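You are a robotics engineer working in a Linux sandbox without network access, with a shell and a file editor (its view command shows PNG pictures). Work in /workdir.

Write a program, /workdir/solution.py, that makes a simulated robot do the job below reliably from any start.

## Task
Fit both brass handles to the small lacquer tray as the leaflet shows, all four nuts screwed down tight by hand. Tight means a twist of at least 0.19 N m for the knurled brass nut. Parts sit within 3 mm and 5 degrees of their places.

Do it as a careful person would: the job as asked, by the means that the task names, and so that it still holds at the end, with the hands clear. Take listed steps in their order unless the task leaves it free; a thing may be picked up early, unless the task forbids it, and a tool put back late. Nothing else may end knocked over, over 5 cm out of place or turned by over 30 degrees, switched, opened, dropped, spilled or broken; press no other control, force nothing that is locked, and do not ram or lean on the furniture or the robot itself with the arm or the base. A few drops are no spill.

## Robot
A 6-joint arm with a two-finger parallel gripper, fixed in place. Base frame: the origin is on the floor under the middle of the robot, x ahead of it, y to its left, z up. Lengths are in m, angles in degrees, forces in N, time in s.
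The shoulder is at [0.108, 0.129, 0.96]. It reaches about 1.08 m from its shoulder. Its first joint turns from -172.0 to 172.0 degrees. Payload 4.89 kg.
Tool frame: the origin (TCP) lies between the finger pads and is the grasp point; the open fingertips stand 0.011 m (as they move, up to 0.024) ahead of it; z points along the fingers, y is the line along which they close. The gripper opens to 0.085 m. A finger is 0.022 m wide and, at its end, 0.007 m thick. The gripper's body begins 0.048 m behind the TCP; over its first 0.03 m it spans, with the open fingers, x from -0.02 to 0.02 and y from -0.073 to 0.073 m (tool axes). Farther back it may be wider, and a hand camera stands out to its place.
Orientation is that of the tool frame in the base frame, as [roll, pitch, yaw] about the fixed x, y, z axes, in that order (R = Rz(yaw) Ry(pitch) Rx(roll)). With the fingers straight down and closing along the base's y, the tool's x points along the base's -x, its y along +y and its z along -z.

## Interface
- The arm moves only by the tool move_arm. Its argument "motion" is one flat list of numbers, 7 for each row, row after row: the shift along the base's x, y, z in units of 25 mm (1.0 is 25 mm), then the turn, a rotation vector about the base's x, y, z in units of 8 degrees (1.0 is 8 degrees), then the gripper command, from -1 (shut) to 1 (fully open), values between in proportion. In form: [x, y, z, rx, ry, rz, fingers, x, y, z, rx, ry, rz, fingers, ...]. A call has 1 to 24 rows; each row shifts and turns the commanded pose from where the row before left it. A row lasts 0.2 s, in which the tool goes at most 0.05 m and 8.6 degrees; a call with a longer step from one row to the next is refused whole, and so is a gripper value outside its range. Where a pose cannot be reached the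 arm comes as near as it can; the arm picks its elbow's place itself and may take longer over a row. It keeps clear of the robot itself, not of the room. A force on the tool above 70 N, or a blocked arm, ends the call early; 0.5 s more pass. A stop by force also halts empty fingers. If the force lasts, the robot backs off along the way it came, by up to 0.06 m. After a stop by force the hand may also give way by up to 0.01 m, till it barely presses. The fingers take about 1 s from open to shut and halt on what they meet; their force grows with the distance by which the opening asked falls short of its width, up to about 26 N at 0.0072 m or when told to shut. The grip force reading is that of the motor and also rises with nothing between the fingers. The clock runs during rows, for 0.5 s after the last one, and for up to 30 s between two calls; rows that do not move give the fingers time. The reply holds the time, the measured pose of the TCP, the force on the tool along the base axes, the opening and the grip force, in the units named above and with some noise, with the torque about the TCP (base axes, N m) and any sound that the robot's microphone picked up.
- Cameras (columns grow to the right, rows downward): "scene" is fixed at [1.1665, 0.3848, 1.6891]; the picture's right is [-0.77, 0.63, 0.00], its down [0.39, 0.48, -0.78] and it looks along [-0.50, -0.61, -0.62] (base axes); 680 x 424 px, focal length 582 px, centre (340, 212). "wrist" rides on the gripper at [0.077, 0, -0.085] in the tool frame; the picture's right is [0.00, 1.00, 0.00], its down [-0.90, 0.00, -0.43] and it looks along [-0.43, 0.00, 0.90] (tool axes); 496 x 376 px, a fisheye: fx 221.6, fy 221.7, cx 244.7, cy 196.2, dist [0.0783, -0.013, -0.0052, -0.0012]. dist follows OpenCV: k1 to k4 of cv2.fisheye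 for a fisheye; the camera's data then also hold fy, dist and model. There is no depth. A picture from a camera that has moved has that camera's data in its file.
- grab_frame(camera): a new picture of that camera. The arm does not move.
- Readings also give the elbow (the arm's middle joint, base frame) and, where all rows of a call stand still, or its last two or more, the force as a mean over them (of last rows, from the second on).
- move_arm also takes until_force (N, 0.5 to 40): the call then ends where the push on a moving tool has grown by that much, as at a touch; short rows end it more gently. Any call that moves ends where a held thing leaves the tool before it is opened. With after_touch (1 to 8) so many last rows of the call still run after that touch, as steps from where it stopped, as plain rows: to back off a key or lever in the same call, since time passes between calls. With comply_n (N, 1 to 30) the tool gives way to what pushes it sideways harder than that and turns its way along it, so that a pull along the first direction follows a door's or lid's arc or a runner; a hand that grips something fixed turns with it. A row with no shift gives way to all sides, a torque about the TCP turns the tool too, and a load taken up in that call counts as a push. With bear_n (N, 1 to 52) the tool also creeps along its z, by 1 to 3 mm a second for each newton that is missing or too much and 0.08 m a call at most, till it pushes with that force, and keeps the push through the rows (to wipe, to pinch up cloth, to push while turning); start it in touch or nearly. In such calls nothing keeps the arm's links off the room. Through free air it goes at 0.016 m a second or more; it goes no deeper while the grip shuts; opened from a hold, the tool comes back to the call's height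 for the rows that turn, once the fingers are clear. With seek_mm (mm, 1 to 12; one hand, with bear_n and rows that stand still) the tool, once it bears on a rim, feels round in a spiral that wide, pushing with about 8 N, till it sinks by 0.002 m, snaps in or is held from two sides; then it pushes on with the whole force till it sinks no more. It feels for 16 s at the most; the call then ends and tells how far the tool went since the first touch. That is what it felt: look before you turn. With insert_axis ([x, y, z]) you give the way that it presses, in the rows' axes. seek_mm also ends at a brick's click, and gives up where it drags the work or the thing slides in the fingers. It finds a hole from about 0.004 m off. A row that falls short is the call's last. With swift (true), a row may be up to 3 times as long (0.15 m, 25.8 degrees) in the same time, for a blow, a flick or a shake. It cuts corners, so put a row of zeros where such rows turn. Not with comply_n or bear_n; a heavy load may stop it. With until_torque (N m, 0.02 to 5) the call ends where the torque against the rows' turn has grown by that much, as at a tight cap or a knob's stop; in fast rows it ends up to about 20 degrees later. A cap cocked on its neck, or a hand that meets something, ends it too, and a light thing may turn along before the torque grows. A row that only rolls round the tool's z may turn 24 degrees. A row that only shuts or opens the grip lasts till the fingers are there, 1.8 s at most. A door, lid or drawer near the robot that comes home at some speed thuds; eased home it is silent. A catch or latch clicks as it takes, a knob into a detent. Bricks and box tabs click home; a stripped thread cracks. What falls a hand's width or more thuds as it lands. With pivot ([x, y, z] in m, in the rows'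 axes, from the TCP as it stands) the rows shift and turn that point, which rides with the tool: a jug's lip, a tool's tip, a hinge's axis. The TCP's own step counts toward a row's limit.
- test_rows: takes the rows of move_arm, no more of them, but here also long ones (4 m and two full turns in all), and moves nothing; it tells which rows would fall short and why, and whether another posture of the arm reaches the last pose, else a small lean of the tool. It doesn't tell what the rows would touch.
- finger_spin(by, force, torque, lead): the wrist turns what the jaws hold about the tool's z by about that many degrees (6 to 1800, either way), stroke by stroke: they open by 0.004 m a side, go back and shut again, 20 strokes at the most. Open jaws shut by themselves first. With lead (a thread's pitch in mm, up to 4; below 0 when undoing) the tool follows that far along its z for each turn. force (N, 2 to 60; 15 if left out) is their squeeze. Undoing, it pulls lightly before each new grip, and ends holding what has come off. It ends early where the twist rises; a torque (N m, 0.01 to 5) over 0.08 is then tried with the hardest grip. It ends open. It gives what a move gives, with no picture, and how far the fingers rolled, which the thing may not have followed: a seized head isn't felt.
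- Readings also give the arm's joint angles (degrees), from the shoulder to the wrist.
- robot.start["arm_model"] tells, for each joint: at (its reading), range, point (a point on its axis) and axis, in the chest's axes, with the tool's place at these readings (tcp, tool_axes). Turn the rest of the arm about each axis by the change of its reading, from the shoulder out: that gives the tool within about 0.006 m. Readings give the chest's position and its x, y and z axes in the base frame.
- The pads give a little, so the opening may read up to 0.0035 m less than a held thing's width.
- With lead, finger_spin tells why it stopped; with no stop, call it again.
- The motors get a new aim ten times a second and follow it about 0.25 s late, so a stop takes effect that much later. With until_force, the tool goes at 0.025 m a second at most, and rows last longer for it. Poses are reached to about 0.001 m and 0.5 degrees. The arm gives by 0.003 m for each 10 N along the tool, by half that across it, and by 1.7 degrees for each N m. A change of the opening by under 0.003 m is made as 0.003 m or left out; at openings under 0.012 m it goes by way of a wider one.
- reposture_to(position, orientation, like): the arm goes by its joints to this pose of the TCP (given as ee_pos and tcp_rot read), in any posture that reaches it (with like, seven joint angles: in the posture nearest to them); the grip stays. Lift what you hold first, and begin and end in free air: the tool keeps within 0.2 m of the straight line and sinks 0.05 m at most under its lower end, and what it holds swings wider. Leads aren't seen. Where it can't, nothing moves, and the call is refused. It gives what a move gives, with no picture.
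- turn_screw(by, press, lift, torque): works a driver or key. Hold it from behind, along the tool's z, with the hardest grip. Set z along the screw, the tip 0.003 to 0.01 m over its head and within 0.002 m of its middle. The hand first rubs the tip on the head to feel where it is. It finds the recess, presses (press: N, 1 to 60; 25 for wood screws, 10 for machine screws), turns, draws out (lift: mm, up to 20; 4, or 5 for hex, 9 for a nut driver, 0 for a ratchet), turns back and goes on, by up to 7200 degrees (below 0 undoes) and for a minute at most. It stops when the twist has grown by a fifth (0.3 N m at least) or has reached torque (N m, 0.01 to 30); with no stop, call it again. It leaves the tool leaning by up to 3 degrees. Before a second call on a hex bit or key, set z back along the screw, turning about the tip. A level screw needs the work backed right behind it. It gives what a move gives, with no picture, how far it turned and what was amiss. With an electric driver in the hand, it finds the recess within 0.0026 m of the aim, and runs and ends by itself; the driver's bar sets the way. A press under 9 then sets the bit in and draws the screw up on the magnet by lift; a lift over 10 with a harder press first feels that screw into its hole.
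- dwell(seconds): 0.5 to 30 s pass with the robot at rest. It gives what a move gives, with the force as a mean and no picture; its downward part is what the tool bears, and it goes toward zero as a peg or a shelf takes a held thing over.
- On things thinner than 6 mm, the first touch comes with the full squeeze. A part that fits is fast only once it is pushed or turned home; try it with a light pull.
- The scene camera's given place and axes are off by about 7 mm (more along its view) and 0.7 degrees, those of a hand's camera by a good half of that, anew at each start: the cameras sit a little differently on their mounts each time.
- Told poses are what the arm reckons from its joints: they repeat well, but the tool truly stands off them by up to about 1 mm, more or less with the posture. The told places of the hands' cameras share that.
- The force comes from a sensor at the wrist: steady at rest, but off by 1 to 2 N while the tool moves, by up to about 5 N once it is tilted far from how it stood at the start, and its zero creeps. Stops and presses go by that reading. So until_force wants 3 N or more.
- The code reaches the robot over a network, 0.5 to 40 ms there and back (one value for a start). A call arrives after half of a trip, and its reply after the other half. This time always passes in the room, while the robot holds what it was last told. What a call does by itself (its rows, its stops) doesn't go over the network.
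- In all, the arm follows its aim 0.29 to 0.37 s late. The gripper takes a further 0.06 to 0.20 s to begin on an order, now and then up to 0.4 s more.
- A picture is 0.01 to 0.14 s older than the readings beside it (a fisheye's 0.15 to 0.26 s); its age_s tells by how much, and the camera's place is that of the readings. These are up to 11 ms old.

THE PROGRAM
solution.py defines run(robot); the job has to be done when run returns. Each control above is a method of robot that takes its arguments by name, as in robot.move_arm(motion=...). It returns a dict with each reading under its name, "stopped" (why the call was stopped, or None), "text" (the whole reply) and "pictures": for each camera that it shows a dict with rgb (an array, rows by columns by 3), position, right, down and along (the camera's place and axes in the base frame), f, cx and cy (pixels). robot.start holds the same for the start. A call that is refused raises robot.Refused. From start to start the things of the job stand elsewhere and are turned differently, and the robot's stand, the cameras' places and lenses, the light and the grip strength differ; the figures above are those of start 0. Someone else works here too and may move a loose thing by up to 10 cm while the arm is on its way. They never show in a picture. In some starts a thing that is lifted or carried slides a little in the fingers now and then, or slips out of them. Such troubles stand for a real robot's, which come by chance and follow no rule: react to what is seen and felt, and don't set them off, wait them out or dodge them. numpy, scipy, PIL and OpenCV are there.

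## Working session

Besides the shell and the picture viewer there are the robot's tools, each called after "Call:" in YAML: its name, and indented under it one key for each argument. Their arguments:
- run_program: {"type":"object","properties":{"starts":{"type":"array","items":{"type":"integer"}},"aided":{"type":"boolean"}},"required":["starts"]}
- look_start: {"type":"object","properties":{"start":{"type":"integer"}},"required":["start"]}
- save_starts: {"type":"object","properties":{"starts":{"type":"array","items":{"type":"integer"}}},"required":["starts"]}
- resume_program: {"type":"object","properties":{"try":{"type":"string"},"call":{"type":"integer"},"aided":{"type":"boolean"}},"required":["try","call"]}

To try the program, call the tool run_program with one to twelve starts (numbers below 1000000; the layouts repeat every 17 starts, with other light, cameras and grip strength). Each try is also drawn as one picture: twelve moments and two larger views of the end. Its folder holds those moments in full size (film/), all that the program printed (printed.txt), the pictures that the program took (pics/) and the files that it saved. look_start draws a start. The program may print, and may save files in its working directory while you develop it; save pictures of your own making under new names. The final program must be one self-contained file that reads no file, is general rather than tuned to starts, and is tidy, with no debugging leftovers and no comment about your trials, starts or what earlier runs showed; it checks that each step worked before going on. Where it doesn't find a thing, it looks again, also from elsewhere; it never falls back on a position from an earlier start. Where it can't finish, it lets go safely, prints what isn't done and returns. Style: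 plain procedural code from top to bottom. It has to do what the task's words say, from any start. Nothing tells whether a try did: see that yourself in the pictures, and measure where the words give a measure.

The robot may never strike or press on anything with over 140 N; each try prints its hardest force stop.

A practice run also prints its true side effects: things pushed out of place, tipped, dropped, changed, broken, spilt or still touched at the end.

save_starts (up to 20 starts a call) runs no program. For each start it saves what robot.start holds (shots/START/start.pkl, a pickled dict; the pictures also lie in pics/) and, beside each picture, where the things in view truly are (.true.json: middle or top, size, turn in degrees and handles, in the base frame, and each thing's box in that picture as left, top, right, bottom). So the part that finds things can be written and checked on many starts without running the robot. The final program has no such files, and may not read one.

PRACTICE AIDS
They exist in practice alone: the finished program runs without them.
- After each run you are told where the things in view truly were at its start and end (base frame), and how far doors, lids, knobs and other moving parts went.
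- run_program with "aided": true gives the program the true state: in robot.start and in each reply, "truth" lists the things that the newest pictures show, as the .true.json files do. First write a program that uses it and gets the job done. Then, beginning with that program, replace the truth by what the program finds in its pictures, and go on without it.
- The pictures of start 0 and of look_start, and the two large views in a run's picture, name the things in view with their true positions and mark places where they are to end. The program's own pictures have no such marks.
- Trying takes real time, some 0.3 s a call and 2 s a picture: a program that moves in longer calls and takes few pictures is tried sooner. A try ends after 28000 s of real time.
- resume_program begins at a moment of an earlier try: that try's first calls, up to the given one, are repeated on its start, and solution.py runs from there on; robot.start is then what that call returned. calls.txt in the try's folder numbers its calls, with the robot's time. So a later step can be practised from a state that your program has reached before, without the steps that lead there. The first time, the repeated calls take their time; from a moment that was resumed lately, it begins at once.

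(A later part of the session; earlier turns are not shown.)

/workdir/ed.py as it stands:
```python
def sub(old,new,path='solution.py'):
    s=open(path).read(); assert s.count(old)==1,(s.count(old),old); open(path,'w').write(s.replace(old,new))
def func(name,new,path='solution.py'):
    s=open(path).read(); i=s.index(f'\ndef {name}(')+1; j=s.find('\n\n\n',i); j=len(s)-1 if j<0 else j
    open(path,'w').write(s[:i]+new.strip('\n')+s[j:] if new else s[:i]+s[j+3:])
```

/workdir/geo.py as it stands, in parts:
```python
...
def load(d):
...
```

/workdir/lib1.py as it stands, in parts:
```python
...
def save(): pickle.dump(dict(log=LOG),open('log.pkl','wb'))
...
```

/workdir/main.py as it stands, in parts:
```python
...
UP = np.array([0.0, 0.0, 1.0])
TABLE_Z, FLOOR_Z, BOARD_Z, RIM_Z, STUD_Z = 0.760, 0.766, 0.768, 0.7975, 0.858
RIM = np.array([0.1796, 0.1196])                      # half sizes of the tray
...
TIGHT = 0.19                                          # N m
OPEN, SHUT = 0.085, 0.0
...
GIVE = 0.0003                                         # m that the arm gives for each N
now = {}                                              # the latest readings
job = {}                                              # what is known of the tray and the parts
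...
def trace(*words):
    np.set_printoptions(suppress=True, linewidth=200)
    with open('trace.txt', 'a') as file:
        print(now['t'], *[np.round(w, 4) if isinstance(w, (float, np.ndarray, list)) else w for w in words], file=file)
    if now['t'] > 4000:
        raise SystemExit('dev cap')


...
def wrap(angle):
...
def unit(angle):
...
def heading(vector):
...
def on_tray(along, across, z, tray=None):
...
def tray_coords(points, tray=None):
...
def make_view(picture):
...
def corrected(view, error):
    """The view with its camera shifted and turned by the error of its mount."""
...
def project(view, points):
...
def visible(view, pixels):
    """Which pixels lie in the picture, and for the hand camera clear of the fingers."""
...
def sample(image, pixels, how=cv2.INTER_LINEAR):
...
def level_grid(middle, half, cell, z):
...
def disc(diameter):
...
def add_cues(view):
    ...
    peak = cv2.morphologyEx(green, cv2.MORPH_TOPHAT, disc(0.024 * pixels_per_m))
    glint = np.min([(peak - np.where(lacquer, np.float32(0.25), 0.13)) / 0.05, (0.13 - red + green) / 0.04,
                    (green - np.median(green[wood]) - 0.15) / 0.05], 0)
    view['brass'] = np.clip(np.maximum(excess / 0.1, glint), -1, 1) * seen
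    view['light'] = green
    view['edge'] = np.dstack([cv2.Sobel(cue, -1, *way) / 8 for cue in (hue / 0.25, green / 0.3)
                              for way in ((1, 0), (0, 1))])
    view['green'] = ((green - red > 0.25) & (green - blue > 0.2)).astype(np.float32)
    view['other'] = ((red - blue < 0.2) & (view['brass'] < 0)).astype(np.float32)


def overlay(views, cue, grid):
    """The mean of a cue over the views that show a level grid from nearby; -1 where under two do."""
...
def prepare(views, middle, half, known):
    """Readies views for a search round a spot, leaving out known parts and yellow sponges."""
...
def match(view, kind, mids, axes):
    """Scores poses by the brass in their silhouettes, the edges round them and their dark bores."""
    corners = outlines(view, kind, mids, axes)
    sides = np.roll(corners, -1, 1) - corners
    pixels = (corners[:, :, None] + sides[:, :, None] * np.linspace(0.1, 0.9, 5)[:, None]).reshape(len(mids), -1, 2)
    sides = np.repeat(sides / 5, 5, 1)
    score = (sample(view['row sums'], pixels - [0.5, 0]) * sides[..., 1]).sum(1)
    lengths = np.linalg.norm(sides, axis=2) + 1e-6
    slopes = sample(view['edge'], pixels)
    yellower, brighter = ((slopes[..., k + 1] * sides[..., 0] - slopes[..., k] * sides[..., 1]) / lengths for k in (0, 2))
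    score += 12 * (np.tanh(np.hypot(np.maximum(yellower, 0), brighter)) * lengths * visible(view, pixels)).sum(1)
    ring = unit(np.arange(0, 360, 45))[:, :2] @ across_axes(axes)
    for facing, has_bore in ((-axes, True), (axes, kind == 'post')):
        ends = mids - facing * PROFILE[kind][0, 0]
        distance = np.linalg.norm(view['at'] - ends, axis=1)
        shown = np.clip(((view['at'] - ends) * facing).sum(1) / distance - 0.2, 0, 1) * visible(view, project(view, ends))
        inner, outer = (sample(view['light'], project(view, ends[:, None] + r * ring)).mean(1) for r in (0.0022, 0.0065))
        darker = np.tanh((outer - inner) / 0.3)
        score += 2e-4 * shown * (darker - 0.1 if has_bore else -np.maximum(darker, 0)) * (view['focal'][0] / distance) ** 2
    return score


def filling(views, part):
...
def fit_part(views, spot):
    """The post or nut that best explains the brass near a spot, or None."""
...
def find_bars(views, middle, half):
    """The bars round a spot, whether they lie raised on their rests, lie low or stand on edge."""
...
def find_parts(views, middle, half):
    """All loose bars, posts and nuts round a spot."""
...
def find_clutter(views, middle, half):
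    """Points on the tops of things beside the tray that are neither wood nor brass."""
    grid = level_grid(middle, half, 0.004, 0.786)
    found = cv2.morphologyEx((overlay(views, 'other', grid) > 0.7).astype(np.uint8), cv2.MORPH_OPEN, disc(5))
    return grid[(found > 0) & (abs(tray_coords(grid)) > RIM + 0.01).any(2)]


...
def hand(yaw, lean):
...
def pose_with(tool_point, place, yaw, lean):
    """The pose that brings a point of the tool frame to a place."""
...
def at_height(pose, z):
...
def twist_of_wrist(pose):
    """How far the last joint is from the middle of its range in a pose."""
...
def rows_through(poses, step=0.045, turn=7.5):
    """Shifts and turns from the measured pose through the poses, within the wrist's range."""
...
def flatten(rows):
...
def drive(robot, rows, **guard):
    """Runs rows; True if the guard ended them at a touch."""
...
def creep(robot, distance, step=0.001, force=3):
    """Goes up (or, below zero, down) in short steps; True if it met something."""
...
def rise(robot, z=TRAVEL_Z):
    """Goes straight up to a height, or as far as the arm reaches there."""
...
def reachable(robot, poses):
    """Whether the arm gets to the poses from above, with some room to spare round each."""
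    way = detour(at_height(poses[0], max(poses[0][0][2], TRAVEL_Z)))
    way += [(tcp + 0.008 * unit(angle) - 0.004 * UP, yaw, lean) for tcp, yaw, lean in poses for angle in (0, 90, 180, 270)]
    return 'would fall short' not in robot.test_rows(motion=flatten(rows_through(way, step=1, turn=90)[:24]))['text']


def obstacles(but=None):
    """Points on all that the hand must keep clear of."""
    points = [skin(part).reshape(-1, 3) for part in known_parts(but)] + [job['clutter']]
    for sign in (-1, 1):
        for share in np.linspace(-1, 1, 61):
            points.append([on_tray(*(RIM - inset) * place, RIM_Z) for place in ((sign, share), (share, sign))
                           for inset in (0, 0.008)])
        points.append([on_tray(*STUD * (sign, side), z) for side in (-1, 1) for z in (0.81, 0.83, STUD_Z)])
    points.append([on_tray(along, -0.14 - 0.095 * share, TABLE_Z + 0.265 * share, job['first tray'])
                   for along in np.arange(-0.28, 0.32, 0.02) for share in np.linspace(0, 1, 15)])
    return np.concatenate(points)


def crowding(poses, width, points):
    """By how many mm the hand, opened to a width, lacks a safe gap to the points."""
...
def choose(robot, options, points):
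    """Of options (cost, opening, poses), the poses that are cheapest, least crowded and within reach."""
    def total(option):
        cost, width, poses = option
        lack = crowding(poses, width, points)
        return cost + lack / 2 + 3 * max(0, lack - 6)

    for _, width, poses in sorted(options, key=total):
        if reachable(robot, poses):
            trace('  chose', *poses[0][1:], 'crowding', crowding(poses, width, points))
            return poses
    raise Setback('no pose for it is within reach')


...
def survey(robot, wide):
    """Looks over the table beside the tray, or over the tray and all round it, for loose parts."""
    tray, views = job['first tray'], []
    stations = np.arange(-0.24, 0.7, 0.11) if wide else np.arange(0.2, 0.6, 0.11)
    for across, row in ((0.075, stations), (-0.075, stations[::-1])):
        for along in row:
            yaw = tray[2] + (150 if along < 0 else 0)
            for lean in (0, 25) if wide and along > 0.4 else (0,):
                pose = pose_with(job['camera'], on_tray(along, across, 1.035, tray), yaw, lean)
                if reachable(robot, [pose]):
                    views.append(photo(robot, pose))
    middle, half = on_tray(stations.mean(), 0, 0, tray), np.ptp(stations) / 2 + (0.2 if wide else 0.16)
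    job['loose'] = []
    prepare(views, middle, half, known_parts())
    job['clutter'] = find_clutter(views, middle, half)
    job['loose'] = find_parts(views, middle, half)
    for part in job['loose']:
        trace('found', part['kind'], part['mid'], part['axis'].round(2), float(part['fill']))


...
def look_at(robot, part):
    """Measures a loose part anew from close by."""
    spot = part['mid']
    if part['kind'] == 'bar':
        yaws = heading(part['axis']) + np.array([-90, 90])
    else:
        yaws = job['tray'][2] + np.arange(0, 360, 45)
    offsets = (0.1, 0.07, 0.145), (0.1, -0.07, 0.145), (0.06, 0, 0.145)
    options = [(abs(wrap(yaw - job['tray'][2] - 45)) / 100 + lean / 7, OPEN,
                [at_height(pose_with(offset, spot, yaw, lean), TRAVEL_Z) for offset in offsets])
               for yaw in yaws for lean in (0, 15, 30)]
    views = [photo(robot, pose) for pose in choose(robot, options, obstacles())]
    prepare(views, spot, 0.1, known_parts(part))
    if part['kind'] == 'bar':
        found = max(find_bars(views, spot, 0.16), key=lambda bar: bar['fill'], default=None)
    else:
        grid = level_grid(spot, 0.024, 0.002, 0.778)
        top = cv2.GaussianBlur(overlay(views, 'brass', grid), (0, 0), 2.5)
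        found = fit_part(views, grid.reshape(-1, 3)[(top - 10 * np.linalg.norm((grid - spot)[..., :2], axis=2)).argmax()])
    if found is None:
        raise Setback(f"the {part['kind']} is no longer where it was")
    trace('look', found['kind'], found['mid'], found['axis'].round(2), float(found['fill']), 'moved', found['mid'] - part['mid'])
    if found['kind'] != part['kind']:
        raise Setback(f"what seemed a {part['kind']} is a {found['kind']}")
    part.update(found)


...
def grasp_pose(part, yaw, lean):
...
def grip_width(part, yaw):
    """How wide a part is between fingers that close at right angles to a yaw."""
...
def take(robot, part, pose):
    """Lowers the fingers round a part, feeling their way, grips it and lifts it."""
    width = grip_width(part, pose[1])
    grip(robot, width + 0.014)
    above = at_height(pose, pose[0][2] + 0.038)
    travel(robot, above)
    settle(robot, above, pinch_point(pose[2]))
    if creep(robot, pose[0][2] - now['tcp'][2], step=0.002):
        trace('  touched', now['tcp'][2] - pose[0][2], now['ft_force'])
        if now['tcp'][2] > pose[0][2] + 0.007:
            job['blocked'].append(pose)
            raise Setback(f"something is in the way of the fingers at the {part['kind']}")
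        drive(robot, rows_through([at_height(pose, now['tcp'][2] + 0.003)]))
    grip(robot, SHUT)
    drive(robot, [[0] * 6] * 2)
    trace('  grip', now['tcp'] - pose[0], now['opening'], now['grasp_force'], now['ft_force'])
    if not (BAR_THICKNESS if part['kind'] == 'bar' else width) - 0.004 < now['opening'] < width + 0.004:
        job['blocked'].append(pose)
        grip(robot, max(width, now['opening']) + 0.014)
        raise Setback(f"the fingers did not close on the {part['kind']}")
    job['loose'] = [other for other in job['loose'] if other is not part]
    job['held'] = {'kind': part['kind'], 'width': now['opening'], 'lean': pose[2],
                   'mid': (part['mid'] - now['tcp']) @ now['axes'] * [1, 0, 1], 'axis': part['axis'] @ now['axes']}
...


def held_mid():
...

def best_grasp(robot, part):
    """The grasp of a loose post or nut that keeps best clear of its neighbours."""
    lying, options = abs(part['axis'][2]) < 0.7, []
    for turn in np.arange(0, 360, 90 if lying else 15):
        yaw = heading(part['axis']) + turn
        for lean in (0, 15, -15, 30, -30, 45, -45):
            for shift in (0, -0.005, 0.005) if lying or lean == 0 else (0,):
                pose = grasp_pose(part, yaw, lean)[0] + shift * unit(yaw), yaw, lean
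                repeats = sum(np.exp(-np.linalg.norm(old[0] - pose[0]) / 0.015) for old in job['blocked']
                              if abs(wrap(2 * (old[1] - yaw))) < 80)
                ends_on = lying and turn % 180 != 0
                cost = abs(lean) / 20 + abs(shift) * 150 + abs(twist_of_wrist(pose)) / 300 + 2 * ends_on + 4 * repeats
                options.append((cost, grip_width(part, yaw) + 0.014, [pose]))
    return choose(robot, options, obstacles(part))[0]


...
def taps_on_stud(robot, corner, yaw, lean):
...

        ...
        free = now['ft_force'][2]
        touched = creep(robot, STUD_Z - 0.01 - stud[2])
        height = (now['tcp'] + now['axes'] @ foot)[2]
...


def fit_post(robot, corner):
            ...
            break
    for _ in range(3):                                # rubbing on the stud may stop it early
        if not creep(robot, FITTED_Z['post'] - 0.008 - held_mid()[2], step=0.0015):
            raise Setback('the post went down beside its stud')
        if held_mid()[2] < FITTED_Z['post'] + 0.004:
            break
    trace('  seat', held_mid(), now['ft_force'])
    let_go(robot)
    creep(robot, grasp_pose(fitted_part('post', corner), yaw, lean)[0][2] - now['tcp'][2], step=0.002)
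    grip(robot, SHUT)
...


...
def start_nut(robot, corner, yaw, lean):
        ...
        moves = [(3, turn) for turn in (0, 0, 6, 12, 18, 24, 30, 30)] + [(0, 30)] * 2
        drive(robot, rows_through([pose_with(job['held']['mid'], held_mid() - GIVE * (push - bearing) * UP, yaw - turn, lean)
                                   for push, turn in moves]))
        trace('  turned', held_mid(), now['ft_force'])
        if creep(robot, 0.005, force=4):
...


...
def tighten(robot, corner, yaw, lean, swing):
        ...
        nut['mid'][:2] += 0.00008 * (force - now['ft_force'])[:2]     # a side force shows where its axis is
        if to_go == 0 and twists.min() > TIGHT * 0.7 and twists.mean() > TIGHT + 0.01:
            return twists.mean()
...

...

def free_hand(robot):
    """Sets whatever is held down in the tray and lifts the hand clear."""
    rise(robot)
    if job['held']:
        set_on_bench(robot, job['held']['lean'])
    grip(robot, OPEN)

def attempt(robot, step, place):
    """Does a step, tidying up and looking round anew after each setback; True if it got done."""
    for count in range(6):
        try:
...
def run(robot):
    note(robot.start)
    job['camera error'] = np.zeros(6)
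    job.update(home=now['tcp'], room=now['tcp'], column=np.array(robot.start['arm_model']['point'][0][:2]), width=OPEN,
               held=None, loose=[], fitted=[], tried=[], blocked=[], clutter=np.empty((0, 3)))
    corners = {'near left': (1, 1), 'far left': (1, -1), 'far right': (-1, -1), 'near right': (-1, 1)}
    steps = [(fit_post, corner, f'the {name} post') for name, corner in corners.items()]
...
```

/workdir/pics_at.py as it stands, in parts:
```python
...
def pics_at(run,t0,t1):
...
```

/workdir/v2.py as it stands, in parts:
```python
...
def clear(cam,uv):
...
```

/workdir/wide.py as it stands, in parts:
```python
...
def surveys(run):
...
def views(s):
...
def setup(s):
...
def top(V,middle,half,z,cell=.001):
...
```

```bash
cd /workdir && grep -E "STEP.*nut|stroke" runs/029_start54/trace.txt | awk '/STEP/{if(n)for(i=n-4;i<=n;i++)print a[i];print;n=0;next}{a[++n]=$0}END{for(i=n-7;i<=n;i++)print a[i]}' | cut -c1-110; grep -m2 " grip " runs/029_start54/trace.txt
cat > t10.py <<'EOF'
from wide import *
def panel(run,t,idx,mid,yaw,lean,w,z):
    s=surveys(run)[idx]; setup(s); V=views(s)
    st=np.arange(-0.24,0.7,0.11) if len(V)>10 else np.arange(.2,.6,.11)
    m,h=S.on_tray(st.mean(),0,0),np.ptp(st)/2+.16
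    S.prepare(V,m,h,[]); cl=S.find_clutter(V,m,h)
    near=cl[np.linalg.norm((cl-mid)[:,:2],axis=1)<.08]
    V2=S.corrected(S.make_view(pic(pics_at(run,0,t+.2)[-2])),s[4])
    im=cv2.resize(V2['rgb'].astype(np.uint8),None,fx=4,fy=4,interpolation=cv2.INTER_CUBIC)
    for p in S.project(V2,near): cv2.circle(im,(int(p[0]*4+2),int(p[1]*4+2)),2,(0,255,0),-1)
    for yw,ww,col in zip(yaw,w,((255,0,0),(0,0,255),(255,0,255))):
      for sg in (-1,1):
        q=np.array([[x,sg*y,0] for x,y in((-.011,ww/2),(.011,ww/2),(.011,ww/2+.008),(-.011,ww/2+.008))])@S.hand(yw,0).T+[*mid[:2],z]
        cv2.polylines(im,[(S.project(V2,q)*4+2).astype(np.int32)],True,col,1)
    u=(S.project(V2,mid)*4).astype(int)
    im=cv2.copyMakeBorder(im,220,220,220,220,cv2.BORDER_CONSTANT)
    return im[u[1]:u[1]+440,u[0]:u[0]+440]
a=panel('029_start58',595.8,0,np.array([.5532,-.6252,.769]),[-76,14],0,[.032,.054],.783)
b=panel('029_start50',1878,0,np.array([.6822,-.4363,.779]),[500.5,457.4,183],0,[.0395]*3,.778)
c=panel('029_start61',1919.2,0,np.array([.5962,-.4658,.779]),[492.8],0,[.0395],.778)
Image.fromarray(np.hstack([a,b,c])).save('t.png')
EOF
python3 t10.py
```

```text
711.6 STEP the near left nut
927.7   stroke 1080.0 -0.0002 -0.0102 [-0.2  0.  -0.1] 0.0372
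939.6   stroke 1200.0 -0.0301 -0.0099 [ 0.4 -0.5 -2.2] 0.0372
949.9   stroke 1320.0 0.2598 0.0001 [-1.4  0.1 -0.1] 0.0372
960.2   stroke 1440.0 0.28 0.0001 [ 0.7 -0.2  0.1] 0.0372
970.5   stroke 1560.0 0.2798 -0.0099 [0.  0.2 0.3] 0.0372
970.5 STEP the far left nut
1171.5   stroke 1080.0 0.0103 0.0102 [ 0.3  0.1 -0.2] 0.0372
1182.0   stroke 1200.0 0.02 0.0096 [-0.7 -0.6  0. ] 0.0372
1192.5   stroke 1320.0 0.2496 -0.01 [-0.4 -0.1 -0.1] 0.0372
1203.0   stroke 1440.0 0.2498 -0.01 [-0.1  0.3  0. ] 0.0372
1213.5   stroke 1560.0 0.2398 0.0 [0.5 0.2 0.1] 0.0372
1213.5 STEP the far right nut
1436.0   stroke 1080.0 0.0232 -0.0096 [2.9 1.9 2.4] 0.0372
1446.7   stroke 1200.0 0.0308 0.0002 [-3.1 -7.5  0. ] 0.0372
1457.2   stroke 1320.0 0.2206 -0.0004 [ 2.9 -2.2  2.2] 0.0372
1467.7   stroke 1440.0 0.1605 -0.0101 [-0.9  0.8  0.1] 0.0372
1478.0   stroke 1560.0 0.2407 -0.0098 [0.  0.  0.1] 0.0372
1478.0 STEP the near right nut
1653.9   stroke 720.0 0.0288 -0.0003 [0.4 1.2 2.3] 0.0372
1664.4   stroke 840.0 0.0105 0.0004 [ 1.  -0.4 -0.3] 0.0372
1675.2   stroke 960.0 0.0298 -0.0103 [-5.6 -4.7  0. ] 0.0372
1685.9   stroke 1080.0 0.0195 -0.01 [-3.2 -2.9  0. ] 0.0372
1696.8   stroke 1200.0 0.0202 -0.0094 [3.2 2.1 3.1] 0.0372
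1707.0   stroke 1320.0 0.1979 -0.0207 [-0.4  0.9  0.5] 0.0372
1717.3   stroke 1440.0 0.2198 -0.0099 [ 0.3 -0.8  0.3] 0.0372
1727.9   stroke 1560.0 0.229 -0.01 [-2.4  3.3  0.5] 0.0372
96.3   grip [-0.0001  0.0007 -0.0003] 0.0181 21.8 [-0.6 -0.9  1.3]
148.2   grip [0.0002 0.0006 0.0002] 0.0181 21.9 [ 0.3 -0.5  1.2]
```

View /workdir/t.png

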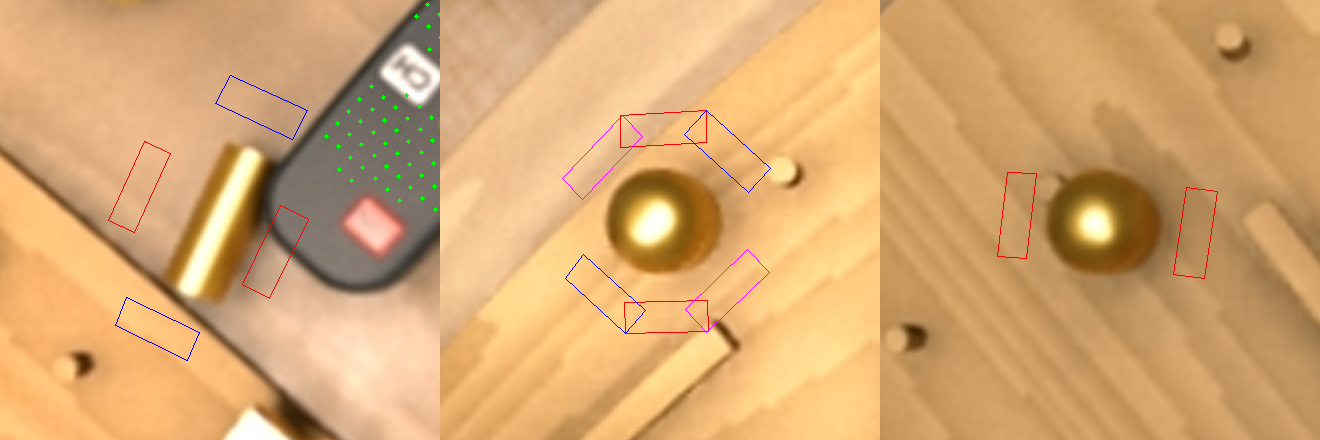

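```bash
cd /workdir && cat > t11.py <<'EOF'
from wide import *
def board(bars):
    m=(bars[0]['mid']+bars[1]['mid'])/2*[1,1,0]; v=bars[0]['axis']; u=np.cross(v,S.UP); u*=np.sign(u@S.unit(S.job['tray'][2]))
    pts=[(.086,a) for a in (-.087,-.029,.029,.087)]+[(a,b) for a in (-.047,.047) for b in (-.065,.065)]+[(a,b) for a in (-.051,.165) for b in (-.118,.118)]
    return np.array([m+a*u+b*v for a,b in pts])
ims=[]
for run,idx in (('029_start58',0),('029_start50',-1),('029_start56',-1),('029_start35',-1),('029_start66',0),('029_start61',0)):
    ss=surveys(run); s=ss[0]; setup(s); V=views(s)
    m=S.on_tray(.4,-.05,0); S.prepare(V,m,.3,[]); bars=S.find_bars(V,m,.3); B=board(bars)
    print(run,len(bars),np.linalg.norm(bars[0]['mid']-bars[1]['mid']).round(4))
    s=ss[idx]; setup(s); V=views(s); S.prepare(V,m,.3,[])
    old=S.find_clutter(V,m,.25)
    for v in V:
        rgb=cv2.GaussianBlur(v['rgb'],(0,0),.7)+6; red,green,blue=np.log(rgb).transpose(2,0,1)
        seen=S.visible(v,np.dstack(np.indices(red.shape)[::-1]))
        wood=seen&(red-blue>.45)&(red-green>.15)&(rgb[...,0]>60)&(rgb[...,0]<250)
        v['other']=((red-blue<np.median((red-blue)[wood])/2)&(v['brass']<0)).astype(np.float32)
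    grid=S.level_grid(m,.25,.004,.786)
    f=(S.overlay(V,'other',grid)>.7).astype(np.uint8)
    f=cv2.morphologyEx(cv2.morphologyEx(f,cv2.MORPH_CLOSE,S.disc(5)),cv2.MORPH_OPEN,S.disc(5))
    new=grid[(f>0)&(abs(S.tray_coords(grid))>S.RIM+.01).any(2)]
    im=top(V,m,.25,.778).copy()
    px=lambda p:(int(round((p[0]-m[0]+.25)*1000)),int(round(499-(p[1]-m[1]+.25)*1000)))
    for p in new: cv2.circle(im,px(p),1,(255,0,255),-1)
    for p in old: cv2.circle(im,px(p),1,(0,255,0),-1)
    for p in B: cv2.circle(im,px(p),6,(0,0,255),1)
    ims.append(im)
Image.fromarray(np.vstack([np.hstack(ims[:3]),np.hstack(ims[3:])])).save('t.png')
EOF
python3 t11.py
```

```text
029_start58 2 0.052
029_start50 2 0.054
029_start56 2 0.054
029_start35 2 0.054
029_start66 2 0.054
029_start61 2 0.054
```

View /workdir/t.png

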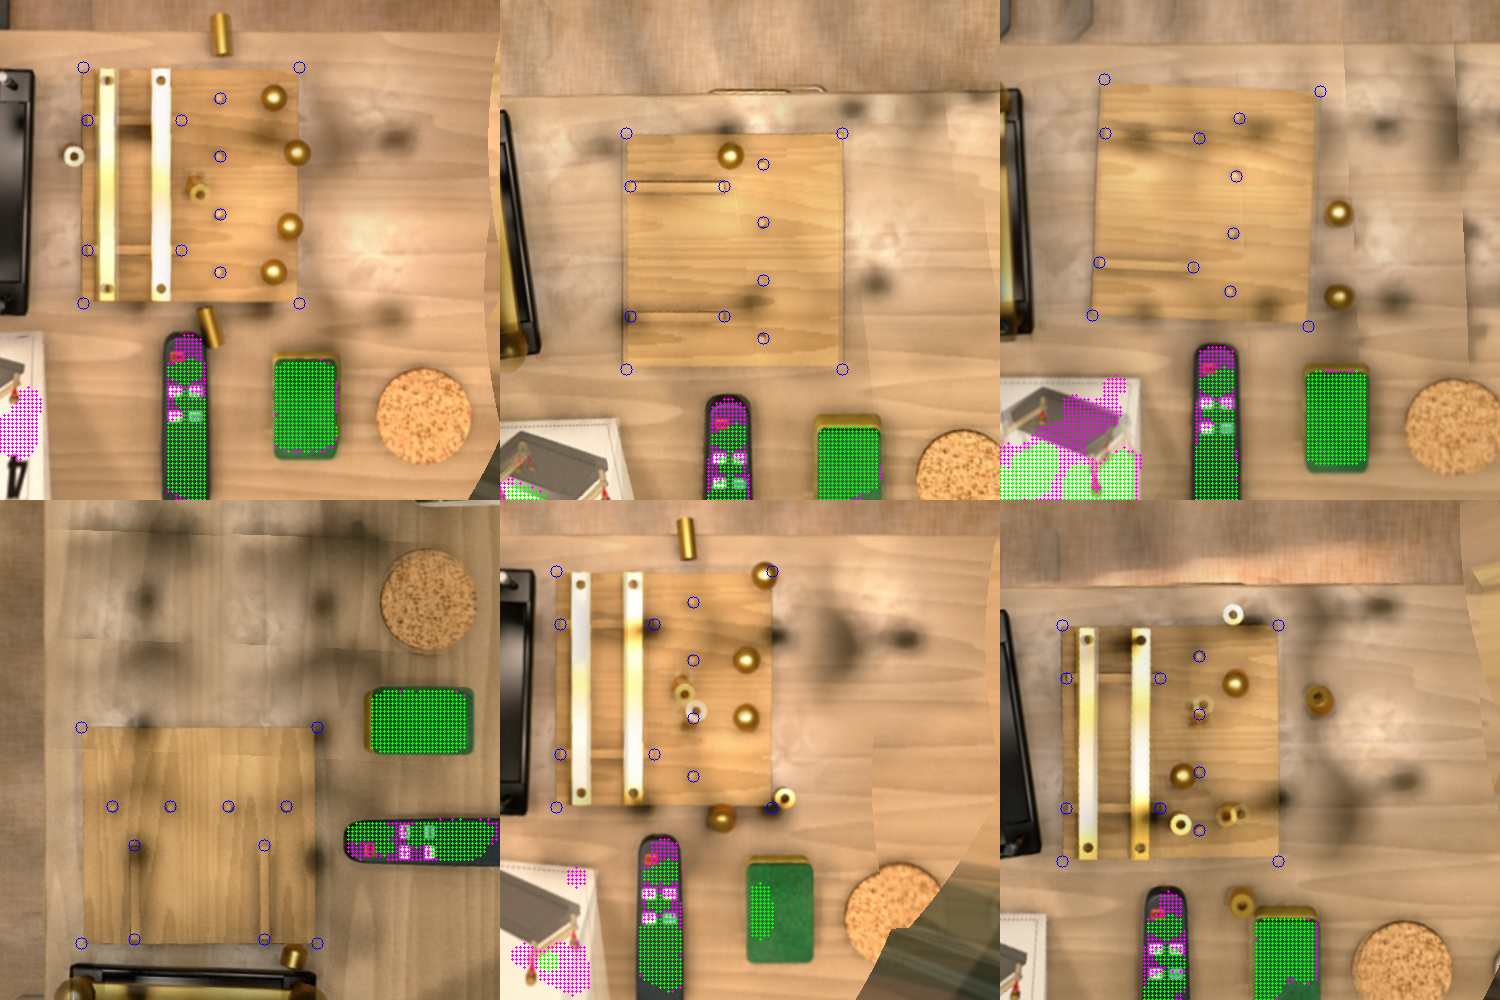

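```bash
cd /workdir && cat > e6.py <<'EOF'
from ed import *
sub('''    view['other'] = ((red - blue < 0.2) & (view['brass'] < 0)).astype(np.float32)''',
'''    view['other'] = ((red - blue < np.median((red - blue)[wood]) / 2) & (view['brass'] < 0)).astype(np.float32)''')
sub('''    found = cv2.morphologyEx((overlay(views, 'other', grid) > 0.7).astype(np.uint8), cv2.MORPH_OPEN, disc(5))
    return grid[(found > 0) & (abs(tray_coords(grid)) > RIM + 0.01).any(2)]
''','''    found = (overlay(views, 'other', grid) > 0.7).astype(np.uint8)
    for operation, size in ((cv2.MORPH_CLOSE, 5), (cv2.MORPH_OPEN, 5), (cv2.MORPH_DILATE, 3)):
        found = cv2.morphologyEx(found, operation, disc(size))
    return grid[(found > 0) & (abs(tray_coords(grid)) > RIM + 0.02).any(2)]


def find_board(bars):
    """Points just under the tops of the board, its rests and its pegs, if both bars lie on the rests."""
    if len(bars) != 2 or abs(np.linalg.norm(bars[0]['mid'] - bars[1]['mid']) - 0.054) > 0.005:
        return np.empty((0, 3))
    angle = job['tray'][2] + wrap(2 * (heading(bars[0]['axis']) - 90 - job['tray'][2])) / 2
    board = *(bars[0]['mid'] + bars[1]['mid'])[:2] / 2, angle
    top = product(np.linspace(-0.051, 0.165, 37), np.linspace(-0.118, 0.118, 40), [BOARD_Z - 0.003])
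    rests = product(np.linspace(-0.047, 0.047, 20), (-0.069, -0.061, 0.061, 0.069), [BOARD_Z + 0.007])
    pegs = product((0.083, 0.089), (-0.09, -0.084, -0.032, -0.026, 0.026, 0.032, 0.084, 0.09), [BOARD_Z + 0.007])
    return np.array([on_tray(*point, board) for point in (*top, *rests, *pegs)])
''')
sub("+ [job['clutter']]","+ [job['clutter'], job['board']]")
sub('''    job['loose'] = find_parts(views, middle, half)
''','''    job['loose'] = find_parts(views, middle, half)
    if not wide:
        job['board'] = find_board([part for part in job['loose'] if part['kind'] == 'bar'])
''')
sub("clutter=np.empty((0, 3)))","clutter=np.empty((0, 3)), board=np.empty((0, 3)))")
func('best_grasp','''
def best_grasp(robot, part):
    """The grasp of a loose post or nut that keeps best clear of its neighbours."""
    lying, options = abs(part['axis'][2]) < 0.7, []
    for turn, lean in product(np.arange(0, 360, 90 if lying else 15), (0, 15, -15, 30, -30, 45, -45)):
        yaw, ends_on = heading(part['axis']) + turn, lying and turn % 180 != 0
        for shift, higher in product((0, -0.005, 0.005) if lying or lean == 0 else (0,), (0, 0.0035, 0.0065)):
            pose = grasp_pose(part, yaw, lean)[0] + shift * unit(yaw) + higher * UP, yaw, lean
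            repeats = sum(np.exp(-np.linalg.norm(old[0] - pose[0]) / 0.015) for old in job['blocked']
                          if abs(wrap(2 * (old[1] - yaw))) < 80)
            cost = abs(lean) / 20 + abs(shift) * 150 + (higher * 250) ** 2 + abs(twist_of_wrist(pose)) / 300
            options.append((cost + 2 * ends_on + 4 * repeats, grip_width(part, yaw) + 0.014, [pose]))
    return choose(robot, options, obstacles(part))[0]
''')
sub("at_height(pose, now['tcp'][2] + 0.003)","at_height(pose, now['tcp'][2] + 0.002)")
sub('''        if to_go == 0 and twists.min() > TIGHT * 0.7 and twists.mean() > TIGHT + 0.01:''',
'''        margin = np.interp(turned, (1600, 2400), (0.05, 0.01))        # a weak grip is given more strokes
        if to_go == 0 and twists.min() > TIGHT * 0.7 and twists.mean() > TIGHT + margin:''')
sub("for count in range(6):","for count in range(10):")
sub("now['t'] > 4000","now['t'] > 6000")
EOF
python3 e6.py && cp solution.py main.py
cat > t12.py <<'EOF'
from wide import *
import time
S.reachable=lambda r,p:True
S.trace=lambda *a:None
def one(run):
    s=surveys(run)[0]; setup(s); V=views(s); st=np.arange(.2,.6,.11)
    m,h=S.on_tray(st.mean(),0,0),np.ptp(st)/2+.16
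    S.prepare(V,m,h,[]); S.job['clutter']=S.find_clutter(V,m,h); P=S.job['loose']=S.find_parts(V,m,h)
    S.job['board']=S.find_board([p for p in P if p['kind']=='bar'])
    out=[f"{run} board {len(S.job['board'])} n {len(P)}"]
    for kind in ('post','nut'):
        if kind=='nut': S.job['loose']=[p for p in P if p['kind']=='nut']
        for p in P:
            if p['kind']!=kind: continue
            t=time.time(); g=S.best_grasp(None,p); t=time.time()-t
            d=g[0]-S.grasp_pose(p,*g[1:])[0]; w=S.grip_width(p,g[1]); c=S.crowding([g],w+.014,S.obstacles(p))
            if g[2] or c>2.5 or np.linalg.norm(d)>0 or w>.03:
                out.append(f"   {kind} {S.tray_coords(p['mid']).round(2)} z {p['mid'][2]:.3f} az {p['axis'][2]:.1f} lean {g[2]} w {w} shift {np.linalg.norm(d[:2]):.3f} up {d[2]:.4f} crowd {c:.1f} {t:.1f}s")
    return '\n'.join(out)
if __name__=='__main__':
    from multiprocessing import Pool
    for l in Pool(2).imap(one,sys.argv[1:]): print(l)
EOF
time python3 t12.py 029_start{25,35,48,50,54,56,58,60,61,66} 026_start{17,21,23,28,63} 025_start19 026_start33
```

```text
029_start25 board 1576 n 10
   nut [ 0.5  -0.12] z 0.773 az 0.2 lean 0 w 0.0255 shift 0.005 up 0.0000 crowd 0.0 0.3s
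029_start35 board 1576 n 10
   nut [0.39 0.03] z 0.778 az 1.0 lean 0 w 0.0255 shift 0.000 up 0.0035 crowd 0.0 0.6s
   nut [ 0.43 -0.01] z 0.774 az 0.9 lean 0 w 0.0255 shift 0.005 up 0.0000 crowd 1.0 0.6s
029_start48 board 1576 n 10
   nut [0.42 0.09] z 0.775 az 0.8 lean -15 w 0.0255 shift 0.000 up 0.0035 crowd 1.5 0.8s
   nut [ 0.49 -0.12] z 0.774 az 0.2 lean 0 w 0.0255 shift 0.005 up 0.0000 crowd 0.0 0.3s
029_start50 board 1576 n 10
029_start54 board 1576 n 10
   nut [0.49 0.09] z 0.774 az 1.0 lean 0 w 0.0255 shift 0.005 up 0.0000 crowd 0.8 0.7s
029_start56 board 1576 n 10
029_start58 board 1576 n 10
   post [ 0.36 -0.13] z 0.770 az 0.0 lean 0 w 0.04 shift 0.005 up 0.0035 crowd 4.4 0.4s
029_start60 board 1576 n 10
029_start61 board 1576 n 10
   post [ 0.32 -0.11] z 0.789 az 1.0 lean 0 w 0.018 shift 0.005 up 0.0000 crowd 1.4 0.7s
   nut [ 0.37 -0.2 ] z 0.773 az -1.0 lean 15 w 0.0255 shift 0.000 up 0.0000 crowd 0.0 0.6s
029_start66 board 1576 n 10
   nut [ 0.37 -0.12] z 0.775 az 1.0 lean -30 w 0.0255 shift 0.000 up 0.0000 crowd 1.4 0.6s
026_start17 board 1576 n 10
   nut [ 0.47 -0.07] z 0.774 az 1.0 lean 0 w 0.0255 shift 0.005 up 0.0000 crowd 0.0 0.7s
026_start21 board 1576 n 10
026_start23 board 1576 n 10
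026_start28 board 1576 n 10
   nut [0.46 0.13] z 0.779 az 1.0 lean 0 w 0.0255 shift 0.000 up 0.0035 crowd 0.0 0.6s
026_start63 board 1576 n 10
   nut [ 0.45 -0.1 ] z 0.779 az 1.0 lean 0 w 0.0255 shift 0.000 up 0.0035 crowd 0.0 0.7s
   nut [0.47 0.15] z 0.775 az 1.0 lean -30 w 0.0255 shift 0.000 up 0.0000 crowd 0.0 0.7s
   nut [0.5  0.03] z 0.775 az 1.0 lean 0 w 0.0255 shift 0.005 up 0.0000 crowd 0.0 0.7s
025_start19 board 1576 n 10
   post [ 0.35 -0.15] z 0.789 az 1.0 lean -15 w 0.018 shift 0.000 up 0.0000 crowd 0.0 0.7s
026_start33 board 1576 n 10
   nut [0.41 0.05] z 0.778 az 1.0 lean 0 w 0.0255 shift 0.000 up 0.0035 crowd 0.0 0.5s
real	2m14.814s
user	4m21.241s
sys	0m0.968s
```

```bash
cd /workdir && cat > strip.py <<'EOF'
# main.py (traced master) -> solution.py (final)
import re
from ed import *
s=open('main.py').read()
s=''.join(l for l in s.splitlines(True) if not re.match(r'\s+trace\(',l))
open('solution.py','w').write(s)
func('trace','')
sub("        touched = creep(robot, STUD_Z - 0.01 - stud[2])","        creep(robot, STUD_Z - 0.01 - stud[2])")
sub("    for _, width, poses in sorted(options, key=total):","    for _, _, poses in sorted(options, key=total):")
s=open('solution.py').read()
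assert 'trace' not in s and 'open(' not in s and 'truth' not in s
compile(s,'solution.py','exec')
EOF
python3 strip.py; wc solution.py; python3 -m pyflakes solution.py 2>&1 | head; awk 'length>120{print FNR": "length}' solution.py; python3 - <<'EOF'
import json,glob,numpy as np
a=np.array([[j['cx'],j['cy'],j['f']] for j in (json.load(open(f)) for f in glob.glob('/workdir/runs/0*/pics/000_wrist.json')+glob.glob('/workdir/shots/*/pics/000_wrist.json'))])
print(len(a),a.min(0),a.max(0))
import ast
t=ast.parse(open('/workdir/solution.py').read())
names=[n.name for n in t.body if isinstance(n,ast.FunctionDef)]+[x.id for n in t.body if isinstance(n,ast.Assign) for tg in n.targets for x in ast.walk(tg) if isinstance(x,ast.Name)]
used=[n.id for n in ast.walk(t) if isinstance(n,ast.Name) and isinstance(n.ctx,ast.Load)]
print('unused',[n for n in names if n not in used])
for f in t.body:
    if isinstance(f,ast.FunctionDef):
        st={n.id for n in ast.walk(f) if isinstance(n,ast.Name) and isinstance(n.ctx,ast.Store)}|{a.arg for a in f.args.args}
        ld={n.id for n in ast.walk(f) if isinstance(n,ast.Name) and isinstance(n.ctx,ast.Load)}
        if st-ld-{'_'}: print(f.name,st-ld-{'_'})
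EOF
```

```text
 1165  6968 55580 solution.py
python3.13: No module named pyflakes
346: 122
352: 122
353: 121
355: 123
601: 123
780: 122
1069: 125
87 [244.7 196.2 221.6] [244.7 196.2 221.6]Traceback (most recent call last):
  File "/workdir/strip.py", line 12, in <module>
    compile(s,'solution.py','exec')
    ~~~~~~~^^^^^^^^^^^^^^^^^^^^^^^^
  File "solution.py", line 743
    def next_part(robot, kind):
IndentationError: expected an indented block after 'for' statement on line 740
Traceback (most recent call last):
  File "<stdin>", line 5, in <module>
IndentationError: expected an indented block after 'for' statement on line 740
```

```bash
cd /workdir && cp main.py solution.py && cat > e7.py <<'EOF'
from ed import *
sub('''    pixels = (corners[:, :, None] + sides[:, :, None] * np.linspace(0.1, 0.9, 5)[:, None]).reshape(len(mids), -1, 2)
''','''    pixels = (corners[:, :, None] + sides[:, :, None] * np.linspace(0.1, 0.9, 5)[:, None]).reshape(len(mids), -1, 2)
''')
sub('''    yellower, brighter = ((slopes[..., k + 1] * sides[..., 0] - slopes[..., k] * sides[..., 1]) / lengths for k in (0, 2))
''','''    yellower, brighter = ((slopes[..., k + 1] * sides[..., 0] - slopes[..., k] * sides[..., 1]) / lengths
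                          for k in (0, 2))
''')
sub('''        shown = np.clip(((view['at'] - ends) * facing).sum(1) / distance - 0.2, 0, 1) * visible(view, project(view, ends))
        inner, outer = (sample(view['light'], project(view, ends[:, None] + r * ring)).mean(1) for r in (0.0022, 0.0065))
        darker = np.tanh((outer - inner) / 0.3)
        score += 2e-4 * shown * (darker - 0.1 if has_bore else -np.maximum(darker, 0)) * (view['focal'][0] / distance) ** 2
''','''        shown = np.clip(((view['at'] - ends) * facing).sum(1) / distance - 0.2, 0, 1)
        weight = 2e-4 * shown * visible(view, project(view, ends)) * (view['focal'][0] / distance) ** 2
        inner, outer = (sample(view['light'], project(view, ends[:, None] + r * ring)).mean(1)
                        for r in (0.0022, 0.0065))
        darker = np.tanh((outer - inner) / 0.3)
        score += weight * (darker - 0.1 if has_bore else -np.maximum(darker, 0))
''')
sub('''    way += [(tcp + 0.008 * unit(angle) - 0.004 * UP, yaw, lean) for tcp, yaw, lean in poses for angle in (0, 90, 180, 270)]
    return 'would fall short' not in robot.test_rows(motion=flatten(rows_through(way, step=1, turn=90)[:24]))['text']
''','''    way += [(tcp + 0.008 * unit(angle) - 0.004 * UP, yaw, lean)
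            for tcp, yaw, lean in poses for angle in (0, 90, 180, 270)]
    reply = robot.test_rows(motion=flatten(rows_through(way, step=1, turn=90)[:24]))
    return 'would fall short' not in reply['text']
''')
sub('''        found = fit_part(views, grid.reshape(-1, 3)[(top - 10 * np.linalg.norm((grid - spot)[..., :2], axis=2)).argmax()])
''','''        top = top - 10 * np.linalg.norm((grid - spot)[..., :2], axis=2)
        found = fit_part(views, grid.reshape(-1, 3)[top.argmax()])
''')
sub('''        drive(robot, rows_through([pose_with(job['held']['mid'], held_mid() - GIVE * (push - bearing) * UP, yaw - turn, lean)
                                   for push, turn in moves]))
''','''        poses = [pose_with(job['held']['mid'], held_mid() - GIVE * (push - bearing) * UP, yaw - turn, lean)
                 for push, turn in moves]
        drive(robot, rows_through(poses))
''')
sub('''    try:
        free_hand(robot)
        rise(robot, 1.05)
    except (Setback, robot.Refused) as reason:
        print('Setback:', reason)
''','''    for _ in range(3):
        try:
            free_hand(robot)
            rise(robot, 1.05)
            break
        except (Setback, robot.Refused) as reason:
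            print('Setback:', reason)
''')
sub('''    job['camera error'] = np.zeros(6)
    job.update(home=now['tcp'], room=now['tcp'], column=np.array(robot.start['arm_model']['point'][0][:2]), width=OPEN,
               held=None, loose=[], fitted=[], tried=[], blocked=[], clutter=np.empty((0, 3)), board=np.empty((0, 3)))
''','''    job.clear()
    job.update({
        'home': now['tcp'],                           # where the hand began
        'room': now['tcp'],                           # where the hand can turn freely
        'column': np.array(robot.start['arm_model']['point'][0][:2]),     # the first joint's axis
        'camera error': np.zeros(6),                  # the hand camera's shift and turn on its mount
        'width': OPEN,                                # the opening asked of the fingers
        'held': None,                                 # the part in the fingers, in the tool frame
        'loose': [],                                  # the parts that lie about
        'fitted': [],                                 # (kind, place) of the parts on the tray
        'tried': [],                                  # where parts were gone for
        'blocked': [],                                # the poses at which a grasp failed
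        'clutter': np.empty((0, 3)),                  # points on other things
        'board': np.empty((0, 3)),                    # points on the parts' board
    })
''')
EOF
python3 e7.py && cp solution.py main.py && sed -i "s|^func('trace','')|func('trace','')\nsub(\"    for part in job['loose']:\\\\n\\\\n\", \"\\\\n\")|" strip.py && cat strip.py | sed -n 6,9p && python3 strip.py && awk 'length>120{print FNR": "length}' solution.py; python3 - <<'EOF'
import ast
t=ast.parse(open('/workdir/solution.py').read())
names=[n.name for n in t.body if isinstance(n,ast.FunctionDef)]+[x.id for n in t.body if isinstance(n,ast.Assign) for tg in n.targets for x in ast.walk(tg) if isinstance(x,ast.Name)]
used=[n.id for n in ast.walk(t) if isinstance(n,ast.Name) and isinstance(n.ctx,ast.Load)]
print('unused',[n for n in names if n not in used])
for f in t.body:
    if isinstance(f,ast.FunctionDef):
        st={n.id for n in ast.walk(f) if isinstance(n,ast.Name) and isinstance(n.ctx,ast.Store)}|{a.arg for a in f.args.args}
        ld={n.id for n in ast.walk(f) if isinstance(n,ast.Name) and isinstance(n.ctx,ast.Load)}
        if st-ld-{'_'}: print(f.name,st-ld-{'_'})
EOF
diff main.py solution.py | grep -v "trace(" | grep '^[<>]'; cp solution.py final_a.py; cp main.py solution.py; python3 t12.py 029_start58 029_start48
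```

```text
open('solution.py','w').write(s)
func('trace','')
sub("    for part in job['loose']:\n\n", "\n")
sub("        touched = creep(robot, STUD_Z - 0.01 - stud[2])","        creep(robot, STUD_Z - 0.01 - stud[2])")
unused ['run']
<     np.set_printoptions(suppress=True, linewidth=200)
<     with open('trace.txt', 'a') as file:
<         print(now['t'], *[np.round(w, 4) if isinstance(w, (float, np.ndarray, list)) else w for w in words], file=file)
<     if now['t'] > 6000:
<         raise SystemExit('dev cap')
< 
< 
<     for _, width, poses in sorted(options, key=total):
>     for _, _, poses in sorted(options, key=total):
<     for part in job['loose']:
<         touched = creep(robot, STUD_Z - 0.01 - stud[2])
>         creep(robot, STUD_Z - 0.01 - stud[2])
029_start58 board 1576 n 10
   post [ 0.36 -0.13] z 0.770 az 0.0 lean 0 w 0.04 shift 0.005 up 0.0035 crowd 4.4 0.3s
029_start48 board 1576 n 10
   nut [0.42 0.09] z 0.775 az 0.8 lean -15 w 0.0255 shift 0.000 up 0.0035 crowd 1.5 0.6s
   nut [ 0.49 -0.12] z 0.774 az 0.2 lean 0 w 0.0255 shift 0.005 up 0.0000 crowd 0.0 0.2s
```

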